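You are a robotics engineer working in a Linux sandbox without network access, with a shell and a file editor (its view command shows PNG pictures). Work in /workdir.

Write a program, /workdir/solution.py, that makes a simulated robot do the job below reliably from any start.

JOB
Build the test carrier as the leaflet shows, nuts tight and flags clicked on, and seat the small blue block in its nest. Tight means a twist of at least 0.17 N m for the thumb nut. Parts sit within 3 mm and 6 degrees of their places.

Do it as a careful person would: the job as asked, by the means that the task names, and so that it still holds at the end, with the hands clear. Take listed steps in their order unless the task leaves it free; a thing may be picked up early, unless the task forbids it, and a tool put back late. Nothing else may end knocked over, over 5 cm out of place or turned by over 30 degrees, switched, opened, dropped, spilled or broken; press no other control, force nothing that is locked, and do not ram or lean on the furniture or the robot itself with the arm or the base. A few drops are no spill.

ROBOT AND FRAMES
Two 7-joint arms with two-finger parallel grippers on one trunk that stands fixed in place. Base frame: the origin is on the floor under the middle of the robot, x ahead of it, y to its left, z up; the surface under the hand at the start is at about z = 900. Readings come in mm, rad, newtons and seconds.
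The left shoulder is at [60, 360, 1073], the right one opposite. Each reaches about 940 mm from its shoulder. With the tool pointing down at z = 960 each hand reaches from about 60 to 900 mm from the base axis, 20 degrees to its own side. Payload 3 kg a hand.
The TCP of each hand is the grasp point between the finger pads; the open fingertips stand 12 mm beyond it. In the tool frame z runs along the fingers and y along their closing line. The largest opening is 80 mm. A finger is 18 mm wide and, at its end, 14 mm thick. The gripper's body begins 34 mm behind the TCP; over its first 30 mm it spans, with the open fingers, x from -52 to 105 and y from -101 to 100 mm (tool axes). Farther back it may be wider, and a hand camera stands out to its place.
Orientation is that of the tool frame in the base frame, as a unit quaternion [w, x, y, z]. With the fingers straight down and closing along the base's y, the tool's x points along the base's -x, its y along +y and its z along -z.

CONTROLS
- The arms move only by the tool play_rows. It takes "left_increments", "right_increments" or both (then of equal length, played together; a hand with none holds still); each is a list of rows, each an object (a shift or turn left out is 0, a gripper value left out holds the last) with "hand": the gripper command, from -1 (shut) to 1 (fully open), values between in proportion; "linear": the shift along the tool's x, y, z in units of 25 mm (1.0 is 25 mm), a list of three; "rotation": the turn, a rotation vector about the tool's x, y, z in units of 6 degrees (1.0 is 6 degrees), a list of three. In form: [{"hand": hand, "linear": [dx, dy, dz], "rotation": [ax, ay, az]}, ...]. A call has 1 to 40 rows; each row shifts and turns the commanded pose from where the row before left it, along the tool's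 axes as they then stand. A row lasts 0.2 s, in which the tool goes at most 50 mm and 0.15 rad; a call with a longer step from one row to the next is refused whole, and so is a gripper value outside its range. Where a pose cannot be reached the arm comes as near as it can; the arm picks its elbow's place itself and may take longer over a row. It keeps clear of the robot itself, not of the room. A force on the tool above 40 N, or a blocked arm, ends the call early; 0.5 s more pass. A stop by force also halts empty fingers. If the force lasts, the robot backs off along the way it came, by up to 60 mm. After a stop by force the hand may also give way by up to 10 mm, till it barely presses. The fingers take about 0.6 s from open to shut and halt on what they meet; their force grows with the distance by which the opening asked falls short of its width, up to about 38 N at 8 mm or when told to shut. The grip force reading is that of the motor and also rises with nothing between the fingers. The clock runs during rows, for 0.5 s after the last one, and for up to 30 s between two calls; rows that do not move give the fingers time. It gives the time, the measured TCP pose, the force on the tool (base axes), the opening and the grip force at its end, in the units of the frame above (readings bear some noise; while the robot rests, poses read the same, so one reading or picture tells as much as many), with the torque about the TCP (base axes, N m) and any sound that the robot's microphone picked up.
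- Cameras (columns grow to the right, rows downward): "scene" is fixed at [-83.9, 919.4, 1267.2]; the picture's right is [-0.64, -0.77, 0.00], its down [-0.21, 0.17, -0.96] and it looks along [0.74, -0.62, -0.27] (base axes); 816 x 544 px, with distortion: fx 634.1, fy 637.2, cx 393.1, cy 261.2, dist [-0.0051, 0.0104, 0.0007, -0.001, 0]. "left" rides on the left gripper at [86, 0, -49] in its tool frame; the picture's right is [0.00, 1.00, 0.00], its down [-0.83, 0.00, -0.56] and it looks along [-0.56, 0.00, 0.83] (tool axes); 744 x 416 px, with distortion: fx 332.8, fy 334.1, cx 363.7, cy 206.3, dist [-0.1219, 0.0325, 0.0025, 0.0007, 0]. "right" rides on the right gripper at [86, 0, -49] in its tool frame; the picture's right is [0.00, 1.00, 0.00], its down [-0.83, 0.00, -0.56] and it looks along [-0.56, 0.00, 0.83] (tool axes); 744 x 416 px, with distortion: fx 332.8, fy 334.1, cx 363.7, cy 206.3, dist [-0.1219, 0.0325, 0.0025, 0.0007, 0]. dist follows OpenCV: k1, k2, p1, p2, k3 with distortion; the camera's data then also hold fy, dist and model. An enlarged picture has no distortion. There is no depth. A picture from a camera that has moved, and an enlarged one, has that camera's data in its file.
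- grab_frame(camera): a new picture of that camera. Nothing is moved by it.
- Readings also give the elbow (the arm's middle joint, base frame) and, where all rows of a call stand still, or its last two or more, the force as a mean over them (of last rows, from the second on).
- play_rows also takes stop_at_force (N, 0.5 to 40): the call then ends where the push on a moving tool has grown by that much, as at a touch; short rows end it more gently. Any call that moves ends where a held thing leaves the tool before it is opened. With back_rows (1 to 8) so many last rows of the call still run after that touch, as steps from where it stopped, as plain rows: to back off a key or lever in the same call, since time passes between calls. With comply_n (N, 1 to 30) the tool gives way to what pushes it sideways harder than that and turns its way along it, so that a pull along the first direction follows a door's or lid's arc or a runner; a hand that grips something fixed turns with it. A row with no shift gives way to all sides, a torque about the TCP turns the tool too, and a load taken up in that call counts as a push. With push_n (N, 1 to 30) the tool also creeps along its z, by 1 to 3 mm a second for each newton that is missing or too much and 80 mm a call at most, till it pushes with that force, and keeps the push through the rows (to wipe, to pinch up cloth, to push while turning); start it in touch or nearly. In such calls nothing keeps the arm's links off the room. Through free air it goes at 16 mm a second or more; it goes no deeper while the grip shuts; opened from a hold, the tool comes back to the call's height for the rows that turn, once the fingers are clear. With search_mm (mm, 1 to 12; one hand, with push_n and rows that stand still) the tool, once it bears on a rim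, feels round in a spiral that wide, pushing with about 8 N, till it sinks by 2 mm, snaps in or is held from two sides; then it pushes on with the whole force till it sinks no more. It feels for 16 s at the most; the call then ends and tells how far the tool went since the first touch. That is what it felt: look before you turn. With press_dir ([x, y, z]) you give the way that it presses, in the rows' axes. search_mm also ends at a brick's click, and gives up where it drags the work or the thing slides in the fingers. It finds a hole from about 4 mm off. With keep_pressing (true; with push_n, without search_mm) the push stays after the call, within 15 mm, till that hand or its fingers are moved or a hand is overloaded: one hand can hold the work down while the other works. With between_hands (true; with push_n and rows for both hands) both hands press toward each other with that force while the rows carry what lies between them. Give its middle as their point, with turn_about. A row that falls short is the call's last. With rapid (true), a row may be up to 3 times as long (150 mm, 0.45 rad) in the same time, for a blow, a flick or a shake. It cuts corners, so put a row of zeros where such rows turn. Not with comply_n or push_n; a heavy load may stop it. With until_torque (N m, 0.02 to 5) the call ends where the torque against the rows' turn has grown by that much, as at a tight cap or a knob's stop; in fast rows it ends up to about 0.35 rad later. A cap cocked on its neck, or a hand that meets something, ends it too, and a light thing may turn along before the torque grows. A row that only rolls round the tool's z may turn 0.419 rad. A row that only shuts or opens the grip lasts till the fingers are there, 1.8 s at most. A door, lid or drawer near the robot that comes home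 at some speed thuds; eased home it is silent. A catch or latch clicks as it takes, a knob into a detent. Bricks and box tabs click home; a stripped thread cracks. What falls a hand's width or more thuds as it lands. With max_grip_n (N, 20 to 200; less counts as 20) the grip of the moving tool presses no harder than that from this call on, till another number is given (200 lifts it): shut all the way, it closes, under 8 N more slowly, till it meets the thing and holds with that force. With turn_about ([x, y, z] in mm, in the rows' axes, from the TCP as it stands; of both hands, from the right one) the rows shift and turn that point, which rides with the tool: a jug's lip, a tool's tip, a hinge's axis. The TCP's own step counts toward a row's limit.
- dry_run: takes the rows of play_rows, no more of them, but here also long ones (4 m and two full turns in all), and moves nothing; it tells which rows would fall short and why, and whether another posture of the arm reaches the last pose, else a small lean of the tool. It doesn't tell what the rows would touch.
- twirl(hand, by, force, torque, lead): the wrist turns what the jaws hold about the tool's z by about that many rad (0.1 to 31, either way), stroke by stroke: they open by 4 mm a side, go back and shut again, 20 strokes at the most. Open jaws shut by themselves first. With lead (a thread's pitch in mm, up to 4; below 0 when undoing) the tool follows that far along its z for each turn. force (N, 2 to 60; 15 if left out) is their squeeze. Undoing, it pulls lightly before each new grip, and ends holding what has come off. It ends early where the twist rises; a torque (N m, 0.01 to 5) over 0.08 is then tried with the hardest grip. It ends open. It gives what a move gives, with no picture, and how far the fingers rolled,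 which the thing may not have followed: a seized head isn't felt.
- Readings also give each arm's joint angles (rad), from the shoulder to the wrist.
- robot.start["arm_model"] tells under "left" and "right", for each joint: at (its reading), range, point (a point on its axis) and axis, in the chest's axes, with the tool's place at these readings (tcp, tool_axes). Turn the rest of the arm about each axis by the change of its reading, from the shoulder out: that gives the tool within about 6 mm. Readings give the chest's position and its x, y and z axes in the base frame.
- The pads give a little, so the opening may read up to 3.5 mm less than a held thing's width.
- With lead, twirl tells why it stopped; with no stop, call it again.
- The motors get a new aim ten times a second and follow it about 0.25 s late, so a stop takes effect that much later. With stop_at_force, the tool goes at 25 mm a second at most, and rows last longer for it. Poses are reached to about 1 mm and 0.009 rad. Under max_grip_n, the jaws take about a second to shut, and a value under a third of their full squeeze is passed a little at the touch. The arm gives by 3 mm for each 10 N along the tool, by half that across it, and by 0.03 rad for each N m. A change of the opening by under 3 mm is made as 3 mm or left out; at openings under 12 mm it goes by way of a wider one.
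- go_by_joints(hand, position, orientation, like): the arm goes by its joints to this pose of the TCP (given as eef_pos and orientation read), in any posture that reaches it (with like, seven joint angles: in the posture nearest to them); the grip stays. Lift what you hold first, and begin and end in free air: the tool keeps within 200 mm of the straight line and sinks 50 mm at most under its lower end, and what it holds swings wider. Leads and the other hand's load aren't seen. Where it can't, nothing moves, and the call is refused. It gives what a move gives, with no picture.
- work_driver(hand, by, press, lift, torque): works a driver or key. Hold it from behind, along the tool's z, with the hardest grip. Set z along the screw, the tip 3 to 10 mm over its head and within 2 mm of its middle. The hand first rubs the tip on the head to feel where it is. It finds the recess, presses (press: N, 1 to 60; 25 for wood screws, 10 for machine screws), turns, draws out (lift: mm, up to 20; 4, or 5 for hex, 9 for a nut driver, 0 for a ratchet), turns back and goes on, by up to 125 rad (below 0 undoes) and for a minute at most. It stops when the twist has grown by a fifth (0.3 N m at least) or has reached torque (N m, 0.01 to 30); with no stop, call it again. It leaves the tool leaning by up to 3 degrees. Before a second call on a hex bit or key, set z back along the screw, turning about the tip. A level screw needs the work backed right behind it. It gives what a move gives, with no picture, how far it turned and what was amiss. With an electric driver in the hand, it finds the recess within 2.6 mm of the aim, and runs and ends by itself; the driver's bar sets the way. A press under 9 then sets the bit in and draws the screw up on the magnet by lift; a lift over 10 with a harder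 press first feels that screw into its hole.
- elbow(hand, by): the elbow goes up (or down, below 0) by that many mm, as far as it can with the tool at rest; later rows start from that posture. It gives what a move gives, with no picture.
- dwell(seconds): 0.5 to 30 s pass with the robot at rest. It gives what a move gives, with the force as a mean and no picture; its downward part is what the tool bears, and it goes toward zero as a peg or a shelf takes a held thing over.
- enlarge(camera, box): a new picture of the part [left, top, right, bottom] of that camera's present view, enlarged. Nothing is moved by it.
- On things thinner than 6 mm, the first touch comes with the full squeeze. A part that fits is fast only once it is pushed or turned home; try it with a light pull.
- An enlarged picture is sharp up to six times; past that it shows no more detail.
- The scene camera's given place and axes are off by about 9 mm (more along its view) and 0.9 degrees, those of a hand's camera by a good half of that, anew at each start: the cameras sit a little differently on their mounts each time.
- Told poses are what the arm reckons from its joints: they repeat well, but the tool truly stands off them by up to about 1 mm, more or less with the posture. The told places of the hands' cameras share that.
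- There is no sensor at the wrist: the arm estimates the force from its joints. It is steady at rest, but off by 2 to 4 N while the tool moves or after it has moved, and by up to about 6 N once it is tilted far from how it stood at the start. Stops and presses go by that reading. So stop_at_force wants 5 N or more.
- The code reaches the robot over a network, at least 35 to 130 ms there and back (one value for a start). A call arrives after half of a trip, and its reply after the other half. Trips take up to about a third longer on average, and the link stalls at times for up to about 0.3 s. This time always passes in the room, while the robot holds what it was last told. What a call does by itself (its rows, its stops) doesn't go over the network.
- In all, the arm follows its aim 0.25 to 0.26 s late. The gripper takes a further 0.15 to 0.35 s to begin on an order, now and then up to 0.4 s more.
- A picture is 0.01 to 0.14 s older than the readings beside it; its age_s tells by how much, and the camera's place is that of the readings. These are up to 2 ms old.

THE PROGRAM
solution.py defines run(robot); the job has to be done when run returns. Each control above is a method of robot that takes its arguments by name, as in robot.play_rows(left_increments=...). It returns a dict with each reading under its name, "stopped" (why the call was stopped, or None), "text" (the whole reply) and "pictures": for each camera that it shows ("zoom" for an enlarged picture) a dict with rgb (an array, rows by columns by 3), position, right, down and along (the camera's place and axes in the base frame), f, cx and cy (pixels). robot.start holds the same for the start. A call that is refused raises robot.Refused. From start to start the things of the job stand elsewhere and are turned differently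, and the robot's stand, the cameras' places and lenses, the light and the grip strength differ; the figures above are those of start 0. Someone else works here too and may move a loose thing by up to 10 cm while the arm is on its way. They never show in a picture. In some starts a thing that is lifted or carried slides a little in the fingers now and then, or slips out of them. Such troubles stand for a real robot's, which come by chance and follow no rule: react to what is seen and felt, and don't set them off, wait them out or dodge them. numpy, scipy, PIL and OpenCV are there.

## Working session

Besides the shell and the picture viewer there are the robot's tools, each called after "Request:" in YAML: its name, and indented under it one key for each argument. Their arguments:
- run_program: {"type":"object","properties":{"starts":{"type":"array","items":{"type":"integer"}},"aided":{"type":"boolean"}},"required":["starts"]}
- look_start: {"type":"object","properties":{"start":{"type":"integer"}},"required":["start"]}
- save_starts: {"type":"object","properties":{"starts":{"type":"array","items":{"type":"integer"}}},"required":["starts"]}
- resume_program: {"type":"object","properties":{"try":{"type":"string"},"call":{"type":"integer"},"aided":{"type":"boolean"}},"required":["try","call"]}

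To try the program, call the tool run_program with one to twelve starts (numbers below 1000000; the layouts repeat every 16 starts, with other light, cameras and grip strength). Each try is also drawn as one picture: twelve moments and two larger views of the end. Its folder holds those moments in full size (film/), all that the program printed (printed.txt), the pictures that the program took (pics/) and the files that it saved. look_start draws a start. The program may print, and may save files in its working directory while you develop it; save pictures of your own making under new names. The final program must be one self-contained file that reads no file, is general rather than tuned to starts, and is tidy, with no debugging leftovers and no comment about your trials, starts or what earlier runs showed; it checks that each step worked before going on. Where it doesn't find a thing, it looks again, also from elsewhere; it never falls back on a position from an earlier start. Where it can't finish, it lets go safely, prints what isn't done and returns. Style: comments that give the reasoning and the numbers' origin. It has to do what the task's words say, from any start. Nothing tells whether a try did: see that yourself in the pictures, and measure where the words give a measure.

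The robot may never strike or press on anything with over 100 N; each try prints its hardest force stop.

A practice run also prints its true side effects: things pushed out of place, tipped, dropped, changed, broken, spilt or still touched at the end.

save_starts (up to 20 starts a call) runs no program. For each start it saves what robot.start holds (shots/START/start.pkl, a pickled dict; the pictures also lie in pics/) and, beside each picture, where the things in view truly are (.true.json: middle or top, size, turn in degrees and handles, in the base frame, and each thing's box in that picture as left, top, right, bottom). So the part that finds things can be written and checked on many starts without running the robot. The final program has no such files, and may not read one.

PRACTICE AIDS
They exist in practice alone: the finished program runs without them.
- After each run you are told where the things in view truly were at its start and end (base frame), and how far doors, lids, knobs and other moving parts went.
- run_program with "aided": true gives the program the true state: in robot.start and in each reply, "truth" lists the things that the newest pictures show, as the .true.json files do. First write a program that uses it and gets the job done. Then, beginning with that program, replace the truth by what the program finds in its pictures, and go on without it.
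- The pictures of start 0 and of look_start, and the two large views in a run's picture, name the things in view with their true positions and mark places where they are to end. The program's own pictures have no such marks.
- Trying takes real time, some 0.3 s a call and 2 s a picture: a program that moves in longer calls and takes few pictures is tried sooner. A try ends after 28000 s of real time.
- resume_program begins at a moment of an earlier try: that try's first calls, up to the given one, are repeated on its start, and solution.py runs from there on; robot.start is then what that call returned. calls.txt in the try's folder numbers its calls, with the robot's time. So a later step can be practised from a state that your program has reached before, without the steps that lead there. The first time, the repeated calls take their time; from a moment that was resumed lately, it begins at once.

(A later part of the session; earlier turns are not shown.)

```bash
cd /workdir; cat src/40_arm.py src/60_bench.py
```

```text
# ---------------------------------------------------------------------------------------- arms

DOWN = turn('y', 180)   # the tool with its fingers straight down and its camera towards -x
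FULL_FRAME = [0, 0, 744, 416]

# What stands out from the fingers, in the tool frame, measured in pictures of the hand.
HAND = [box((-19, 19), (-102, 102), (-64, -34)), box((-24, 24), (-102, 102), (-100, -64)),   # body
        box((-53, -24), (-17, 17), (-85, -47)),     # plug
        box((73, 111), (-16, 16), (-86, -48)),      # camera
        box((24, 80), (-10, 10), (-100, -68)),      # its stalk
        box((-24, 24), (-100, 92), (-165, -100)),   # lead and guide handle
        cylinder(45, (-260, -100))]                 # last link
# The links' lengths follow from the arm model's joint points.
UPPER_ARM, FOREARM, WRIST_ASIDE, WRIST_BEHIND = 326.6, 392.8, 88.0, 207.0
LINK_RADIUS, BULGE = 55.0, 75.0   # the forearm bulges to its left at the wrist
LONGEST_STRETCH = UPPER_ARM + FOREARM - 4   # just short of the straight arm
SCANT = -2.0    # the least room that will do: it leaves the hand 2 mm
PLENTY = 22.0   # more room than this makes no difference


class Cloud:
    """Points all over some things, to measure room against. For work around one place, low
    points far from it are left out: no part of the arm comes down there."""

    def __init__(self, things, place=None):
        points = np.vstack([np.zeros((0, 3))] + [thing.points() for thing in things])
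        if place is not None:
            points = points[4 * (points[:, 2] - COUNTER) > np.hypot(*(points[:, :2] - place[:2, 3]).T) - 125]
        self.points = points[np.argsort(points[:, 2])].T.astype(np.float32, order='C')

    def above(self, z):
        return self.points[:, np.searchsorted(self.points[2], np.float32(z - PLENTY)):]

    def gap(self, solids, pose):
        """How near the solids of something at this pose come to a point or to the counter."""
        lowest, back = min(solid.lowest(pose) for solid in solids), inverse(pose).astype(np.float32)
        least = min(PLENTY, lowest - COUNTER)
        points = back[:3, :3] @ self.above(lowest) + back[:3, 3:]
        bounds = np.array([solid.bounds for solid in solids], np.float32) + np.float32([[[-PLENTY]], [[PLENTY]]])
        points = points[:, ((points > bounds[:, 0].min(0)) & (points < bounds[:, 1].max(0))).all(0)]
        for solid, (low, high) in zip(solids, bounds):
            near = points[:, ((points > low) & (points < high)).all(0)]
            if near.size:
                least = min(least, solid.distance(near.T).min())
        return least

    def link_gap(self, start, end):
        """The same for a link of the arm between two points."""
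        points = self.above(min(start[2], end[2]) - LINK_RADIUS) - np.float32(start)[:, None]
        link = np.float32(end - start)
        aside = points - link[:, None] * np.clip(link @ points / (link @ link), 0, 1)
        return np.sqrt((aside * aside).sum(0).min(initial=1e6)) - LINK_RADIUS


class Arm(Thing):
    """One arm with its gripper and camera. As a thing it is the tool frame, which carries parts."""

    def __init__(self, robot, side, readings):
        self.robot, self.side, self.readings, self.on = robot, side, readings, None
        self.camera = Thing(None, nominal_mount())
        self.aim = self.pose   # rows start from the pose last asked for, not from the one reached
        self.way_back, self.has_heard_snap = [], False
        model = robot.start['arm_model'][side]
        self.shoulder = np.add(readings['chest position'], model['point'][0])
        self.outward = np.sign(self.shoulder[1])
        self.waiting = shift(340, 520 * self.outward, 1250) @ DOWN   # out of the other arm's way
        # The last joint turns with the tool's yaw against the arm's own heading.
        limits = np.degrees(model['range'][6]) * np.sign(model['axis'][6][2])
        self.middle_roll, self.most_roll = limits.mean(), np.ptp(limits) / 2 - 14

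    @property
    def local(self):
        w, *xyz = self.readings[self.side + '_orientation']
        pose = shift(*self.readings[self.side + '_eef_pos'])
        pose[:3, :3] = Rotation.from_quat([*xyz, w]).as_matrix()
        return pose

    @property
    def opening(self):
        return self.readings[self.side + '_width']

    @property
    def is_squeezing(self):
        return self.readings[self.side + '_finger_force'] > 3   # open fingers read 0.1 N

    # Poses are blended as place, roll, tilt and lean, so that the last joint stays in its range.

    def numbers(self, pose):
        axes = pose @ DOWN
        roll = wrap(heading(axes[:, 0]) - heading(pose[:3, 3] - self.shoulder) - self.middle_roll)
        return np.array([*pose[:3, 3], roll, np.degrees(np.arcsin(-axes[2, 0])), heading(axes[2, 2:0:-1])])

    def pose_of(self, numbers):
        yaw = numbers[3] + heading(numbers[:3] - self.shoulder) + self.middle_roll
        return shift(*numbers[:3]) @ turn('z', yaw) @ turn('y', numbers[4]) @ turn('x', numbers[5]) @ DOWN

    def between(self, start, end, step, angle):
        """The poses after start up to end, at most a step and an angle apart."""
        first = self.numbers(start)
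        way = self.numbers(end) - first
        # The hand swings with the arm, and fastest where it passes nearest to the shoulder.
        headings = heading((first[:3] + np.linspace(0, 1, 17)[:, None] * way[:3] - self.shoulder).T)
        swing = np.abs(16 * wrap(np.diff(headings)) + way[3]).max()
        count = int(max(np.linalg.norm(way[:3]) / step, np.hypot(swing + abs(way[5]), way[4]) / angle)) + 1
        return [self.pose_of(first + way * k / count) for k in range(1, count + 1)]

    def joints(self, tool):
        """Where the last joint and the wrist are for this tool pose."""
        axis = tool[:3, 2]
        last = tool[:3, 3] - WRIST_BEHIND * axis
        back = self.shoulder - last
        return last, last + WRIST_ASIDE * unit(back - (back @ axis) * axis)

    def stretch(self, tool):
        return np.linalg.norm(self.joints(tool)[1] - self.shoulder)

    def elbow(self, wrist):
        """Where the elbow is for this place of the wrist: as high as it can be."""
        stretch, ahead = np.linalg.norm(wrist - self.shoulder), unit(wrist - self.shoulder)
        along = (stretch ** 2 + UPPER_ARM ** 2 - FOREARM ** 2) / (2 * stretch)
        aside = np.sqrt(max(0.0, UPPER_ARM ** 2 - along ** 2))
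        return self.shoulder + along * ahead + aside * unit((0, 0, 1) - ahead[2] * ahead)

    def reserve(self, tool):
        """How far within the arm's reach a pose is; below 0 it is out of reach. More than 340 mm
        over the middle, the hand would meet the other arm where that one waits. The wrist bends
        one way only: to point the hand higher than the forearm, it would have to flip over."""
        stretch, wrist = self.stretch(tool), self.joints(tool)[1]
        forearm = unit(wrist - self.elbow(wrist))
        under = unit(forearm[2] * forearm - (0, 0, 1)) * np.sign(forearm[:2] @ (wrist - self.shoulder)[:2])
        return min(LONGEST_STRETCH - stretch, stretch - 290, tool[1, 3] * self.outward + 340,
                   self.most_roll - abs(self.numbers(tool)[3]), 2 * (np.degrees(tool[:3, 2] @ under) - 4))

    def links(self, tool):
        """The ends of the wrist's and the forearm's links for this tool pose."""
        last, wrist = self.joints(tool)
        elbow = self.elbow(wrist)
        bulge = wrist + BULGE * unit(np.cross(wrist - self.shoulder, tool[:3, 2]))
        return (last, wrist), (wrist, elbow), (bulge, (wrist + elbow) / 2)

    def room(self, tools, opening, cloud, hopeless=SCANT):
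        """The least room that the arm has at any of these poses, beyond what the errors of seeing
        and moving need. The fingers' place is known best and they have to work close to things,
        so their millimetres count threefold. Once it is less than hopeless, no more is measured."""
        def rooms():
            yield from map(self.reserve, tools)
            for tool in tools:
                yield cloud.gap(HAND, tool) - 4
                yield 3 * (cloud.gap(fingers(round(opening)).solids, tool) - 1)
                yield min(cloud.link_gap(*ends) for ends in self.links(tool)) - 6

        least = PLENTY
        for room in rooms():
            least = min(least, room)
            if least < hopeless:
                break
        return least

    def call(self, control, **arguments):
        try:
            reply = getattr(self.robot, control)(**arguments)
        except self.robot.Refused as refusal:
            raise Trouble(f'the robot has refused a call ({refusal})') from refusal
        self.readings.update(reply)
        self.has_heard_snap |= 'snap' in reply['text']
        if reply['stopped'] or control == 'twirl':
            self.aim = self.pose
        if 'left the tool' in (reply['stopped'] or ''):
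            raise Slip(f'a part has slipped out of the {self.side} hand')
        return reply

    def play(self, rows, **options):
        """Plays rows, in as many calls as they need, and gives the last reply."""
        for first in range(0, len(rows), 40):
            reply = self.call('play_rows', **{self.side + '_increments': rows[first:first + 40]}, **options)
            if reply['stopped']:
                break
        return reply

    def rows_through(self, poses):
        steps = [inverse(before) @ after for before, after in itertools.pairwise([self.aim] + poses)]
        return [{'linear': list(step[:3, 3] / 25),
                 'rotation': list(Rotation.from_matrix(step[:3, :3]).as_rotvec(degrees=True) / 6)} for step in steps]

    def follow(self, poses, opening=None, stop_at=None):
        """Goes through the poses, one to a row. With stop_at it ends at a push of so many
        newtons; without, it has to get there."""
        rows = self.rows_through(poses)
        if opening is not None:
            rows[0]['hand'] = opening / 40 - 1
        # The arm lags: two still rows let it come to rest.
        reply = self.play(rows, stop_at_force=stop_at) if stop_at else self.play(rows + [{}, {}])
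        if stop_at and reply['stopped']:   # the robot's aim is then the point of the way that the tool has reached
            nearest = min(poses, key=lambda pose: np.linalg.norm((pose - self.pose)[:3, 3]))
            self.aim = raised(nearest, self.pose[2, 3] - nearest[2, 3])
            return reply
        miss = np.linalg.norm((self.pose - poses[-1])[:3, 3])
        if reply['stopped'] or miss > 8:
            self.aim = self.pose
            raise Trouble(f"the {self.side} hand stopped {miss:.0f} mm short ({reply['stopped']})")
        self.aim = poses[-1]
        return reply

    def move(self, *goals, speed=200, **how):
        """Goes straight from goal to goal, at speed mm/s."""
        poses = [self.aim]
        for goal in goals:
            poses += self.between(poses[-1], goal, speed / 5, 7)
        return self.follow(poses[1:], **how)

    def glide(self, *goals, **how):
        """A move from free air. It counts from where the tool is, which takes out the arm's error."""
        self.aim = self.pose
        return self.move(*goals, **how)

    def wipe(self, goal, push):
        """Goes to the goal at 15 mm/s, pressing down with so many newtons on what is under the hand."""
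        rows = self.rows_through(self.between(self.aim, goal, 3, 7))
        self.play(rows, push_n=push, press_dir=list(-self.aim[2, :3]))
        self.aim = self.pose

    def roll(self, angle, lead=0.0):
        """Turns the tool about its z, and follows a thread of this pitch."""
        count = int(abs(angle) / 23) + 1   # a row may roll by 24 degrees
        return self.follow([self.aim @ turn('z', angle * k / count) @ shift(z=lead * angle / 360 * k / count)
                            for k in range(1, count + 1)])

    @property
    def is_twisted(self):
        """On long ways the first and third joints can turn against each other, till they near their limits."""
        return np.abs(self.readings[self.side + '_joint angles'][0:3:2]).max() > 1.6

    def untwist(self):
        """Takes on the posture that the arm had at the start, with the tool where it is."""
        position, orientation = (self.readings[self.side + key] for key in ('_eef_pos', '_orientation'))
        self.call('go_by_joints', hand=self.side, position=position, orientation=orientation,
                  like=self.robot.start[self.side + '_joint angles'])
        self.aim = self.pose

    def grip(self, opening):
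        return self.play([{'hand': opening / 40 - 1}])

    def look(self):
        """A picture from the hand's camera. An enlarged one comes without distortion."""
        picture = self.call('enlarge', camera=self.side, box=FULL_FRAME)['pictures']['zoom']
        return View(picture, self.pose, self.camera, self.opening)




# ----------------------------------------------------------------------- keeping track of things

# What is looked for after the jig and the leaflet: shape, how many, and on what height it stands.
# Large things come first, so that their details are not taken for small parts.
OBSTACLES = ((CUP, 3), (MEASURE, 1))
PARTS = (BRACKET, 1, REST), (PUCK, 1, 0), (BLOCK, 1, 0), (NUT, 2, 0), (FLAG, 2, 0), (LOADED_RAIL, 1, 0), (SPACER, 2, 0)
WORK_AREA = (300, 1050), (-450, 550)
LOOKOUTS = ((450, 260, OVER_ALL, 12), (450, 100, OVER_ALL, 12), (620, 100, OVER_ALL - 20, 6),
            (620, 260, OVER_ALL - 20, 6))   # x, y to the arm's own side, z and tilt


def around(pose, reach):
    return [(middle - reach, middle + reach) for middle in pose[:2, 3]]


class Bench:
    """What is known of the things on the counter, and the looking that keeps it up to date."""

    def __init__(self, robot):
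        readings = dict(robot.start)
        self.arms = [Arm(robot, side, readings) for side in ('left', 'right')]   # the one at work first
        self.seen, self.lost, self.jig, self.counter = [], [], None, None

    @property
    def things(self):
        """The things whose places are known."""
        return [thing for thing in self.seen if not any(lost in thing.carriers() for lost in self.lost)]

    def others(self, part):
        return [thing for thing in self.things if thing is not part]

    def all(self, shape):
        return [thing for thing in self.seen if thing.shape is shape]

    def lose(self, thing):
        """Notes that a thing is not where it was thought to be."""
        thing.put(thing.pose)
        self.lost.append(thing)

    def load(self, arm):
        """The part in this hand, if any. If the fingers have shut on nothing, it is lost."""
        for part in self.things:
            if part.on is arm and arm.opening < 1.5:
                self.lose(part)
            if part.on is arm:
                return part
        return None

    def go(self, arm, goal, opening=80):
        """Takes a hand to the goal by a clear way. An empty one opens meanwhile."""
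        opening = None if self.load(arm) else opening
        route = plan_route(arm, goal, self.things)
        if not route:
            raise Trouble(f'the {arm.side} hand has no clear way to {goal[:3, 3].round()}')
        arm.way_back = [arm.pose, *route][::-1]
        arm.glide(*route, opening=opening)

    def travel(self, arm, goal, opening=80):
        """The same, after the other hand has made room."""
        if arm is not self.arms[0]:
            self.go(self.arms[0], self.arms[0].waiting)
            self.arms.reverse()
        if arm.is_twisted:
            self.go(arm, raised(arm.waiting, 60))   # the hand may sink by 50 mm meanwhile
            arm.untwist()
        self.go(arm, goal, opening)

    def look_at(self, place, heights, arms, slant=0, earlier=()):
        """A view of a place from another side than the earlier views, or None if none can be had."""
        for height, arm in itertools.product(heights, arms):
            tool = plan_look(arm, place[:3, 3], height, slant, self.things, [view.tool for view in earlier])
            if tool is not None and plan_route(arm, tool, self.things):
                self.travel(arm, tool)
                return arm.look()
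        return None

    def look_round(self, place, height=CARRY + 110, slant=0):
        """Up to three views of a place from different sides; from high up till the leaflet is found."""
        views, heights = [], (height, OVER_ALL) if self.all(LEAFLET) else (OVER_ALL,)
        while len(views) < 3 and (view := self.look_at(place, heights, list(self.arms), slant, views)):
            views.append(view)
        return views

    def overview(self, arm):
        views = []
        for x, y, z, tilt in LOOKOUTS:
            self.travel(arm, shift(x, 10 + y * arm.outward, z) @ turn('y', tilt) @ DOWN)
            views.append(arm.look())
        find_fingers(views)
        return views

    def calibrate(self, views):
        """Fits the cameras' mounts so that all these views agree on the jig and on the fingers."""
        freedom = {view.camera: (3, 3, 3, 0.6, 0.6, 0.6) for view in views}
        freedom[self.jig] = (5, 5, 0.5, 0, 0, 3)
        return fit([(view, thing) for view in views for thing in (self.jig, view.fingers)], freedom, (4, 2.5, 1.5, 1))

    def recheck(self, views, place, least=PRESENT):
        """Brings the loose things round a place up to date. Gives those that ought to show and do not."""
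        missing = []
        for thing in self.things:
            is_near = thing.on is None and apart(thing.pose, place) < 130 + thing.shape.radius
            if is_near and is_in_view(thing, views, self.things):
                before = thing.pose
                if settle(thing, views, self.things) < least:
                    thing.put(before)
                    missing.append(thing)
        return missing

    def refind(self, overhead, place):
        """Follows the things round a place that have been shifted too. One that does not show
        anywhere is taken to be covered."""
        missing = self.recheck(overhead.views, place, GOOD_MATCH)
        for thing in list(missing):
            if thing.shape in (JIG, LEAFLET) or any(apart(other.pose, thing.pose) < 10 for other in self.others(thing)):
                continue
            levels = {COUNTER, round(thing.points()[:, 2].min())}
            near = [other for other in self.others(thing) if other not in missing or other.shape is thing.shape]
            for again in overhead.find(thing.shape, 1, near, thing.shape.stances(levels)):
                if apart(again.pose, thing.pose) < 110:
                    thing.put(again.pose)
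                    missing.remove(thing)

    def search(self, shape, near, **how):
        """Looks for one more thing of this shape from several sides: round a place, there again
        from lower down, and then all over the counter."""
        grid = [shift(x, y) for x in (480, 720) for y in (-280, -40, 200, 440)]
        grid.sort(key=lambda place: apart(place, near))
        for place, height in [(near, 110), (near, 40)] + [(place, 110) for place in grid]:
            for _ in range(2):   # what shows far off the middle has to show again from close by
                place = shift(*place[:2, 3], COUNTER)
                if not (views := self.look_round(place, CARRY + height)):
                    break
                overhead = Overhead(views, *around(place, 110 + height + shape.radius), self.all(LEAFLET))
                self.refind(overhead, place)
                if not (found := overhead.find(shape, 1, self.things, **how)):
                    break
                if apart(found[0].pose, place) < 70:
                    return found[0]
                place = found[0].pose
        raise Gone(f'the {shape.name} is nowhere to be seen')

    def gather(self, overhead, shape, count, **how):
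        """Finds so many things of a shape: in the overhead picture, or else by looking again."""
        self.seen += overhead.find(shape, count, self.things, **how)
        while len(self.all(shape)) < count:
            self.seen.append(self.search(shape, shift(600, 100), **how))
        return self.all(shape)

    def survey(self):
        """Finds all things, and with the jig's pattern the true places of the hands' cameras."""
        left, right = self.arms
        for arm in self.arms:
            arm.move(raised(arm.pose, max(0.0, OVER_ALL - arm.pose[2, 3])))
        self.go(right, right.waiting)
        views = self.overview(left)
        self.jig, = self.gather(Overhead(views, *WORK_AREA, []), JIG, 1, least=0.9)
        self.calibrate(views)
        views += self.overview(right)
        self.calibrate(views)
        overhead = Overhead(views, (300, 1000), (-100, 900), [])
        stand, = self.gather(overhead, LEAFLET, 1, yaws=np.arange(-110, -69, 1.5), least=0.9)   # it faces the robot
        self.seen.append(Thing(BOTTLES, turn('z', -heading(stand.pose[:, 0])), stand))
        for arm in right, left:   # only a close view tells a camera's turn from its shift
            view = self.look_at(raised(self.jig.pose, DECK), (CARRY + 20, CARRY + 70), [arm])
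            if view:
                self.calibrate([view])
        settle(stand, views, [], 8.0, 0)
        overhead = Overhead(views, *WORK_AREA, [stand])
        for shape, count in OBSTACLES:
            self.seen += overhead.find(shape, count, self.things)
        for shape, count, height in PARTS:
            first = self.gather(overhead, shape, count, stances=[shift(z=COUNTER + height)])[0]
            if shape is BRACKET:
                self.seen.append(Thing(REST_BAR, raised(first.pose, -REST)))
            if shape is LOADED_RAIL:
                first.shape = RAIL
                self.seen += [Thing(WASHER, first.pose @ shift(s * ON_RAIL, 0, REST)) for s in SIDES]
        self.counter = overhead.bare_counter([thing for thing in self.things if thing.shape in GRIPS])

    def relocate(self, part, heights=()):
        """Finds a part that has been moved or has fallen. It may rest in any of its stances, on the
        counter, on something near or at one of these heights, or it may lean on something."""
        levels = {COUNTER, *heights}
        for thing in self.things:
            can_bear = thing.on or thing.shape in (JIG, REST_BAR, RAIL, PUCK)
            if can_bear and apart(thing.pose, part.pose) < 110 + thing.shape.radius:
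                levels |= {thing.pose[2, 3] + solid.bounds[1][2, 0] for solid in thing.shape.solids}
        stances = part.shape.stances({round(level) for level in levels})
        part.put(self.search(part.shape, part.pose, stances=stances, may_lean=True).pose)
        self.lost.remove(part)
        if part.is_lying():   # from above, a lying spacer looks square and a flag's ends look alike
            middle = shift(*part.middle())
            views = self.look_round(middle, CARRY + 10, 45)
            ways = [Thing(part.shape, middle @ turn('z', yaw) @ inverse(middle) @ part.pose) for yaw in (0, 90, 180, 270)]
            part.put(max(ways, key=lambda way: settle(way, views, self.others(part))).pose)

    def relocate_jig(self):
        """Finds the jig after it has been moved, by the uppermost large thing of the carrier."""
        marker = max(self.jig_marks(), key=lambda thing: thing.pose[2, 3])
        found = self.search(marker.shape, marker.pose, stances=[shift(z=marker.pose[2, 3])], least=0.9)
        if found.pose[:3, 0] @ marker.pose[:3, 0] < 0:
            found.put(found.pose @ turn('z', 180))
        self.jig.put(found.pose @ inverse(marker.pose) @ self.jig.pose)
        self.lost.remove(self.jig)

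    def jig_marks(self):
        return [self.jig] + [thing for thing in self.seen if thing.on is self.jig and thing.shape in (BRACKET, PUCK)]

    def find_jig(self, views, doubtful=None):
        """Measures where the jig stands, by its belt and by the large parts on it, but for a
        doubtful one. Says whether it is still about where it was."""
        marks = [thing for thing in self.jig_marks() if thing is not doubtful]
        before = [thing.local for thing in marks]
        self.jig.put(raised(self.jig.pose, COUNTER - self.jig.pose[2, 3]))
        freedom = {thing: (0.3, 0.3, 0.2, 0, 0, 0.4) for thing in marks} | {self.jig: (3, 3, 0.6, 0, 0, 2)}
        if fit(list(itertools.product(views, marks)), freedom, (3, 2, 1), self.things) >= GOOD_MATCH:
            return True
        for thing, local in zip(marks, before):
            thing.local = local
        return False

    def check_jig(self, view):
        if not self.find_jig([view]):
            self.lose(self.jig)
            raise Trouble('the jig is not where it was')

    def find_hold(self, view, part, guesses=()):
        """Measures how a part sits in the fingers and gives the match. It may sit as it did, or as
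        one of the guesses says, or it may have slid down, swung between the pads or been taken off
        its middle. The less likely a way is, the better it has to match."""
        arm, is_flat = part.on, part.shape.is_flat   # the pads keep only a tall part from leaning
        pinch = arm.pose @ shift(z=GRIPS[part.shape].depth)
        level = shift(*pinch[:3, 3]) @ turn('z', heading(pinch[:, 1]) - 90)

        def attempt(start, doubt):
            hold = Thing(None, level)
            part.put(start, hold)
            match = fit([(view, part)], {hold: (0.6, 0.25, 1.2, 4 if is_flat else 1.5, 2, 1.5)}, (2.5, 1.5, 1, 0.6))
            part.put(part.pose, arm)
            # Seen edge-on, all of a flat part's edges would fall on any one line in the picture.
            is_edge_on = is_flat and abs(tilt_of(part.local) + CAMERA_SLANT) < 6
            return match - doubt - is_edge_on, match, part.pose

        def best(*results):
            return max(results, key=lambda result: result[0])

        result = best(attempt(part.pose, 0), *(attempt(arm.pose @ held, 0.02) for held in guesses))
        start, stride = result[2], min(10, 200 / part.shape.radius)   # degrees that move its ends by 3.5 mm
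        changes = [(0.06 + 0.03 * abs(swing), raised(pinch @ turn('y', swing * stride) @ inverse(pinch), -slide))
                   for slide, swing in itertools.product(range(0, 13, 3), range(-4, 5))]
        changes += [(0.14, shift(*(along * level[:3, 0]))) for along in (3, -3, 6, -6)]
        for doubt, change in changes:
            if result[0] < 1 - doubt:
                result = best(result, attempt(change @ start, doubt))
        part.put(result[2], arm)
        return result[1]

    def check_hold(self, view, part, guesses=()):
        if not self.load(part.on):
            raise Slip(f'the {part.shape.name} has slipped out')
        if self.find_hold(view, part, guesses) < GOOD_MATCH:
            raise Trouble(f'the {part.shape.name} cannot be made out between the fingers')
```

```bash
cd /workdir; cat src/70_job.py
```

```text
# ------------------------------------------------------------------------------------- the job

TRIES = 12                            # for each step; setting a fallen part upright uses up a few
THREAD_PITCH, THREAD_TURNS = 1.0, 6   # from the start of the thread till the nut is on its washer
TORQUES = 0.25, 0.25, 0.22, 0.2       # N m: more than the 0.17 asked for, and less if the pads slip
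LEDGE = 53.5                          # parts catch at this height on a stud, where its thread ends
FLAG_PUSHES = 22, 30                  # N: push fits go home under 24 N at the most


def seats_on(jig, puck):
    """The leaflet's steps. Each part's height follows from those of the parts under it."""
    def on_studs(shape, xs, z, slides):
        return [Seat(shape, jig, shift(x, 0, z), STUD_TOP - z, slides) for x in xs]

    studs = (STUD, -STUD)
    return (on_studs(BRACKET, [0], DECK, (7, 10, 14, 18, 24))
            + on_studs(SPACER, studs, DECK + 5, (1, 5, 10, 15, 20))
            + on_studs(PUCK, [0], DECK + 21, (0.5, 4))
            + on_studs(WASHER, studs, DECK + 29, (9, 11, 13))
            + on_studs(NUT, studs, DECK + 32 + THREAD_PITCH * THREAD_TURNS, (-1,))
            + [Seat(FLAG, puck, shift(0, y, 9.5), 10.5, (1.5,)) for y in studs]
            + [Seat(BLOCK, puck, shift(z=8), 16, (0.5, 3))])


def least_match(part):
    """How well a part has to match before it is grasped. A fallen one's tilt is known less well."""
    return GOOD_MATCH if part.is_upright() else PRESENT


class Job(Bench):
    """The handling of the parts."""

    def __init__(self, robot):
        super().__init__(robot)
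        self.fastened, self.undone = set(), 'all steps'

    # Going in and out

    def descend(self, arm, way, part):
        """Goes down through these poses, ready to stop at a touch."""
        if arm.move(*way, speed=25, stop_at=10)['stopped']:
            raise Trouble(f'the hand met something on its way to the {part.shape.name}')

    def withdraw(self, arm, way):
        """Lifts the hand through those poses of a way that lie above it. A part that sticks is let go."""
        def rest_of_way():
            return [pose for pose in way[:-1] if pose[2, 3] > arm.pose[2, 3] + 1] + way[-1:]

        if part := self.load(arm):
            with contextlib.suppress(Slip):
                if not arm.move(*rest_of_way(), speed=25, stop_at=15)['stopped']:
                    return
            self.lose(part)
        if arm.is_squeezing:
            arm.grip(arm.opening + RELEASE_PLAY)
        arm.move(*rest_of_way(), speed=80)

    def rise(self, arm, top):
        """Lifts the hand straight up to the height of the pose top."""
        self.withdraw(arm, [raised(arm.aim, top[2, 3] - arm.aim[2, 3])])

    def release(self, part, pose, base=None):
        arm = part.on
        if not self.load(arm):
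            raise Slip(f'the {part.shape.name} has slipped out')
        arm.grip(max(GRIPS[part.shape].width, arm.opening) + RELEASE_PLAY)
        part.put(pose, base)

    # Taking a part

    def drag(self, part, seat):
        """Draws a flat part into the open under the shut fingertips, which cling better than the counter."""
        if not (plan := plan_drag(self.arms, part, seat, self.others(part))):
            return False
        arm, touch, way = plan
        top = raised(touch, CARRY - COUNTER)
        self.travel(arm, top, 2)
        self.lose(part)
        try:
            arm.glide(top)
            self.descend(arm, [raised(touch, 10)], part)
            arm.move(raised(touch, -5), speed=8, stop_at=5)
            arm.wipe(way @ arm.aim, 7)
            part.put(way @ part.pose)
        finally:
            self.rise(arm, top)
        return True

    def choose_grasp(self, part, seat, failed):
        """Plans a grasp. If another loose part leaves too little room, that one is set aside first."""
        is_leaning = part.shape is BRACKET and not part.is_upright()   # no finger gets at its lower edge
        grasp = None if is_leaning else plan_grasp(self.arms, part, seat, self.things, failed)[0]
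        if seat and not is_leaning and (not grasp or grasp.room < 0):
            for other in self.others(part):
                if other.shape in GRIPS and other.on is None and apart(other.pose, part.pose) < 130:
                    freed, _ = plan_grasp(self.arms, part, seat, self.others(other), failed)
                    if freed and freed.room > 2:
                        self.pick(other, None, failed)
                        self.set_aside(other)
                        return self.choose_grasp(part, seat, failed)
        if not grasp:
            if not (part.shape.is_flat and self.drag(part, seat)):
                self.lose(part)   # a new look may show more room
            raise Trouble(f'there is no room to grasp the {part.shape.name}')
        return grasp

    def correct(self, grasp):
        """The grasp for where its part and the neighbours are seen now."""
        arm, part = grasp.arm, grasp.part
        if part in self.recheck([arm.look()], part.pose, least_match(part)):
            self.lose(part)
            raise Trouble(f'the {part.shape.name} is not where it was')
        clouds = clouds_for(part, self.things)
        exact = Grasp(arm, part, grasp.yaw, grasp.bends).weigh(*clouds)
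        if exact.room < min(grasp.room, AMPLE) - 2:
            exact = exact.improved(clouds, 150, np.random.default_rng(0))
        if exact.room <= SCANT:
            raise Trouble(f'there is less room at the {part.shape.name} than it seemed')
        return exact

    def close_on(self, grasp):
        """Shuts the fingers on the part. Gives the poses in the tool frame at which it may sit then."""
        arm, part = grasp.arm, grasp.part
        if grasp.needs_tips:   # the counter's height is felt better than it is known
            arm.move(raised(arm.aim, -5), speed=4, stop_at=5)
            arm.move(raised(arm.aim, 0.5))
        held = inverse(arm.pose) @ part.pose
        arm.grip(0)
        # The pads give by up to 3.5 mm; a part that has not turned square yet reads wider.
        if not -3.5 < arm.opening - grasp.grip.width < 2 + 0.5 * np.abs(grasp.bends[[1, 3]]).sum():
            closed = arm.opening
            arm.grip(grasp.opening)
            self.lose(part)
            raise Trouble(f'the fingers closed to {closed:.1f} mm on the {part.shape.name}')
        # Closing draws the part to the middle between the fingers, and may turn it square to them.
        holds = [shift(y=-apply(held, grasp.pinch)[1]) @ held]
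        for skew, lean in ((0.5, 0.5), (0, 0), (0, 1)):
            square = Grasp(arm, part, grasp.yaw, grasp.bends * (1, skew, 1, lean, 1, 1, 1))
            holds.append(inverse(square.tool) @ part.pose)
        part.local, part.on = holds.pop(), arm
        return holds

    def pick(self, part, seat, failed):
        """Takes a loose part, lifts it and measures how it sits in the fingers."""
        grasp = self.choose_grasp(part, seat, failed)
        arm = grasp.arm
        self.travel(arm, grasp.way[-1], grasp.opening)
        grasp = self.correct(grasp)
        arm.move(grasp.way[-1], opening=grasp.opening)
        failed.append(grasp)   # till it has proved good
        try:
            self.descend(arm, grasp.way[-2:0:-1], part)
            before, views = part.pose, [arm.look()]
            if is_in_view(part, views, self.things):
                if settle(part, views, self.things, 2.5) < least_match(part) or apart(before, part.pose) > 3:
                    self.lose(part)
                    raise Trouble(f'the {part.shape.name} has moved')
            grasp = Grasp(arm, part, grasp.yaw, grasp.bends)
            arm.glide(grasp.way[1])
            self.descend(arm, grasp.way[:1], part)
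            holds = self.close_on(grasp)
            failed.pop()
        finally:
            self.withdraw(arm, grasp.way)
        if part.on is not arm:
            raise Trouble(f'the {part.shape.name} has not come along')
        self.check_hold(arm.look(), part, holds)

    def set_down(self, part, tool):
        """Lowers the part in the hand till it touches, at about this pose of the tool, and lets go."""
        arm, top = part.on, part.on.aim
        try:
            if not arm.move(raised(tool, 6), speed=25, stop_at=8)['stopped']:
                arm.move(raised(tool, -15), speed=6, stop_at=5)
            pose = tool @ part.local
            self.release(part, raised(pose, COUNTER - apply(pose, part.shape.points)[:, 2].min()))
        finally:
            self.rise(arm, top)

    def set_aside(self, part, seat=None):
        """Sets the part in the hand down on bare counter, as upright as the hand can."""
        tool, short = plan_staging(self.arms, part, seat, self.others(part), *self.counter)
        self.travel(part.on, raised(tool, CARRY - COUNTER))
        self.set_down(part, tool)
        if short > 5:   # it tips onto its foot or onto its side
            self.lose(part)

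    # Putting a part on

    def ease_past(self, part, goal):
        """Rocks a part down from the present height by 5 mm, to the pose goal. It sways about its
        place with three unlike periods, so that its holes often cross the studs' middles, and
        bears on what holds it up with 5 N at most. Says whether it has followed."""
        arm, rows = part.on, 22
        height, phase = arm.aim[2, 3] - (goal @ inverse(part.local))[2, 3], 0
        for lower in (height / 2, 0):
            for size in (2, 2, 2.6, 2.6):
                poses = []
                for k in range(1, rows + 1):
                    x, y, yaw = size * min(1, k / 2, (rows - k) / 2) * np.sin((phase + k) * np.array([1.1, 0.83, 0.61]))
                    sway = shift(x, y, np.interp(k, (0, 14), (height, lower))) @ turn('z', 0.6 * yaw)
                    poses.append(goal @ sway @ inverse(part.local))
                arm.follow(poses)
                height, phase = lower, phase + rows
                if arm.pose[2, 3] - arm.aim[2, 3] < 1:
                    break
            else:
                return False
        return True

    def thread_on(self, part, seat, home):
        """Lowers a part past the places where it can catch; says whether it got past them all."""
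        arm, has_two_holes = part.on, part.shape in (BRACKET, PUCK)

        def tool(height):
            return raised(home, height) @ inverse(part.local)

        arm.move(tool(CARRY - home[2, 3]), tool(seat.mouth + 5), speed=50)
        arm.glide(tool(seat.mouth + 2.5))
        ledge = self.jig.pose[2, 3] + LEDGE - home[2, 3]
        for catch in (seat.mouth, ledge) if part.shape in (BRACKET, SPACER, PUCK) else (seat.mouth,):
            # Other parts mostly slip over the chamfer of their stud, pin or nest by themselves.
            is_easy = catch == seat.mouth and not has_two_holes
            if not is_easy or arm.move(tool(catch - 4), speed=8, stop_at=6)['stopped']:
                if arm.move(tool(catch + 1), speed=20, stop_at=12)['stopped']:
                    return False
                if not self.ease_past(part, raised(home, catch - 4)):
                    return False
            if part.shape.period:   # with one end caught, a wide part swings in the fingers and is hardly felt
                arm.move(tool(catch - 6), speed=10)
                before = part.points()
                self.check_hold(arm.look(), part)
                if np.max(part.points()[:, 2] - before[:, 2]) > 3.5:
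                    return False
        return True

    def place(self, part, seat):
        """Takes the part in the hand to its seat, lowers it by feel and lets go. If it cannot go
        there the way it is held, it is set down to be grasped anew."""
        arm, cloud = part.on, Cloud(self.others(part), seat.pose)
        placing, cost = plan_placing(arm, part.local, seat, cloud)
        if cost > 1.5 * RELAY or abs(tilt_of(part.local)) > 60:
            return self.set_aside(part, seat)
        yaw, slide = placing
        top = raised(seat.pose @ turn('z', yaw), CARRY - seat.pose[2, 3]) @ inverse(part.local)
        self.travel(arm, top)
        view = arm.look()
        self.check_jig(view)
        self.check_hold(view, part)
        home = seat.pose @ turn('z', yaw)
        tool = raised(home, slide) @ inverse(part.local)
        if arm.room([tool], GRIPS[part.shape].width + RELEASE_PLAY, Cloud(self.others(part), home)) < SCANT - 2:
            raise Trouble(f'the {part.shape.name} has slid so far that the hand has no room')
        try:
            if not self.thread_on(part, seat, home):
                raise Trouble(f'the {part.shape.name} does not go on')
            arm.move(raised(arm.aim, home[2, 3] + slide - part.pose[2, 3]), speed=15, stop_at=10)
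            self.release(part, home, seat.base)
        finally:
            self.rise(arm, top)

    def is_seated(self, part, views):
        """Whether these views show a part in its seat and all the way down."""
        home = part.local
        match = fit([(view, part) for view in views], {part: (0.6, 0.6, 3, 1, 1, 1)}, (3, 2, 1), self.things)
        high, part.local = (part.local - home)[2, 3], home
        return match >= GOOD_MATCH and high < 2

    def inspect(self, part, seat):
        """Checks a part that has been put on: in a picture from where the hand is, and if that
        leaves a doubt, from several sides."""
        views = [self.arms[0].look()]
        if self.find_jig(views, part) and self.is_seated(part, views):
            return
        views = self.look_round(part.pose)
        is_jig_there = self.find_jig(views, part)
        if not (is_jig_there and self.is_seated(part, views)):
            self.lose(part)
            if not is_jig_there:
                self.lose(self.jig)
            self.find_lost(seat)
            if part.on is None:
                raise Trouble(f'the {part.shape.name} is not in its place')

    # Making parts fast

    def free_rolls(self, part, height, opening):
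        """The arm that can turn farthest with its TCP so high over a part's underside, pointing
        straight down, and the highest and lowest roll that it has room for."""
        cloud, choices = Cloud(self.others(part), part.pose), []
        for arm in self.arms:
            rolls = np.linspace(arm.most_roll - 6, 6 - arm.most_roll, 31)
            rooms = [arm.room([self.over(arm, part, height, roll)], opening, cloud) for roll in rolls]
            for is_free, group in itertools.groupby(zip(rolls, rooms), key=lambda entry: entry[1] > 0):
                span = [roll for roll, _ in group]
                if is_free:   # changing arms takes time
                    choices.append((span[0] - span[-1] + 30 * (arm is self.arms[0]), arm, span[0], span[-1]))
        if not choices:
            raise Trouble(f'there is no room over the {part.shape.name}')
        return max(choices, key=lambda choice: choice[0])[1:]

    @staticmethod
    def over(arm, part, height, roll):
        return arm.pose_of(np.r_[raised(part.pose, height)[:3, 3], roll, 0, 0])

    def tighten(self, nut, seat):
        """Runs a nut down its thread in long light strokes and has the wrist tighten it."""
        grip = GRIPS[NUT]
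        height, opening = NUT.height + 1, grip.width + 8   # the fingertips end over the nest's rim
        arm, first, last = self.free_rolls(nut, height + self.turns_made(nut, seat) - THREAD_TURNS, opening)
        top = self.over(arm, nut, height + CARRY - nut.pose[2, 3], first)
        self.travel(arm, top, opening)
        self.check_jig(arm.look())
        try:
            self.descend(arm, [self.over(arm, nut, height, first)], nut)
            # The last quarter turn is left to the wrist, which feels the nut come home.
            while (stroke := min(first - last, (THREAD_TURNS - 0.25 - self.turns_made(nut, seat)) * 360)) > 50:
                arm.glide(self.over(arm, nut, height, first))
                arm.grip(grip.width - 4.5)   # about 20 N
                arm.roll(stroke, THREAD_PITCH)
                nut.local = raised(nut.local, -THREAD_PITCH * stroke / 360)
                arm.grip(opening)
                arm.roll(-stroke)
            arm.move(self.over(arm, nut, height, min(first, (first + last) / 2 + 60)))
            for torque in TORQUES:
                reply = arm.call('twirl', hand=arm.side, by=12, force=15, torque=torque, lead=THREAD_PITCH)
                if 'rose to the torque' in (reply['stopped'] or ''):
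                    break
            else:
                raise Trouble('the nut has not come tight')
            nut.local = raised(nut.local, (self.turns_made(nut, seat) - THREAD_TURNS) * THREAD_PITCH)
        finally:
            self.rise(arm, top)

    @staticmethod
    def turns_made(nut, seat):
        return (seat.pose - nut.pose)[2, 3] / THREAD_PITCH

    def click_on(self, flag):
        """Presses on a flag with the shut fingertips till it is heard to snap."""
        height = FLAG.height + FINGERTIP
        arm, first, last = self.free_rolls(flag, height, 2)
        pressing = self.over(arm, flag, height, np.clip(arm.numbers(arm.pose)[3], last, first))
        self.travel(arm, raised(pressing, 45), 2)
        self.check_jig(arm.look())
        pressing[:3, 3] = raised(flag.pose, height)[:3, 3]
        arm.has_heard_snap = False
        try:
            self.descend(arm, [raised(pressing, 6)], flag)
            for push in FLAG_PUSHES:
                if not arm.has_heard_snap:   # the arm gives by less than 0.8 mm for each newton
                    arm.glide(raised(pressing, 4))
                    arm.move(raised(pressing, -0.8 * push), speed=4, stop_at=push)
        finally:
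            self.rise(arm, raised(pressing, 45))
        if not arm.has_heard_snap:
            flag.put(flag.pose)
            raise Trouble('the flag has not clicked')

    # The steps

    def find_lost(self, seat):
        """Finds what is lost. A part may well have fallen into its seat, or have caught on the way."""
        if self.jig in self.lost:
            self.relocate_jig()
        while self.lost:
            part = self.lost[0]
            is_due = part.shape is seat.shape
            self.relocate(part, (seat.pose[2, 3], COUNTER + LEDGE) if is_due else ())
            if is_due:
                seat.claim(part)

    def mount(self, seat):
        """Does one of the leaflet's steps, or checks it again, and makes good what goes wrong."""
        failed, setbacks = [], 0
        for _ in range(TRIES):
            try:
                load = self.load(self.arms[0])
                self.find_lost(seat)
                part = self.part_for(seat)
                if load and (load is not part or setbacks > 1):
                    self.set_aside(load)
                    continue
                if part.on is None:
                    self.pick(part, seat, failed)
                if part.on in self.arms:
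                    self.place(part, seat)
                if part.on is seat.base:
                    self.inspect(part, seat)
                    if part.shape in (NUT, FLAG) and part not in self.fastened:
                        self.tighten(part, seat) if part.shape is NUT else self.click_on(part)
                        self.fastened.add(part)
                        self.inspect(part, seat)
                    return
            except Gone:
                raise
            except Trouble as trouble:
                print(f'Setback: {trouble}.')
                setbacks = setbacks + 1 if self.load(self.arms[0]) else 0
        raise Trouble(f'the {seat.shape.name} could not be put in its place')

    def part_for(self, seat):
        """The part that is in this seat or on its way there, else the nearest loose one."""
        parts = [part for part in self.all(seat.shape) if part.on is not seat.base or apart(part.pose, seat.pose) < 5]
        return min(parts, key=lambda part: (part.on is None, apart(part.pose, seat.pose)))

    def work_through(self, seats):
        for number, seat in enumerate(seats):
            self.undone = ', '.join(later.shape.name for later in seats[number:])
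            self.mount(seat)

    def build(self):
        self.survey()
        puck, = self.all(PUCK)
        seats = seats_on(self.jig, puck)
        self.work_through(seats)
        # A last look at all that shows from above.
        self.look_at(raised(puck.pose, 25), (CARRY + 90, OVER_ALL), list(self.arms))
        self.work_through([seat for seat in seats if seat.shape in (NUT, FLAG, BLOCK)])

    def stand_clear(self):
        """Sets down what is in the hand, if need be right where it is, and takes the hand away."""
        arm = self.arms[0]
        if part := self.load(arm):
            with contextlib.suppress(Trouble):
                self.set_aside(part)
        if part := self.load(arm):
            self.set_down(part, raised(arm.aim, COUNTER - part.points()[:, 2].min()))
        self.go(arm, arm.waiting)


def run(robot):
    job = Job(robot)
    try:
        job.build()
        print('The carrier is built, its nuts are tight, its flags clicked on, and the block is in its nest.')
    except Trouble as trouble:
        print(f'Stopped: {trouble}. Not done: {job.undone}.')
    try:
        job.stand_clear()
    except Trouble as trouble:
        print(f'The hand is not clear of the work: {trouble}.')
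```

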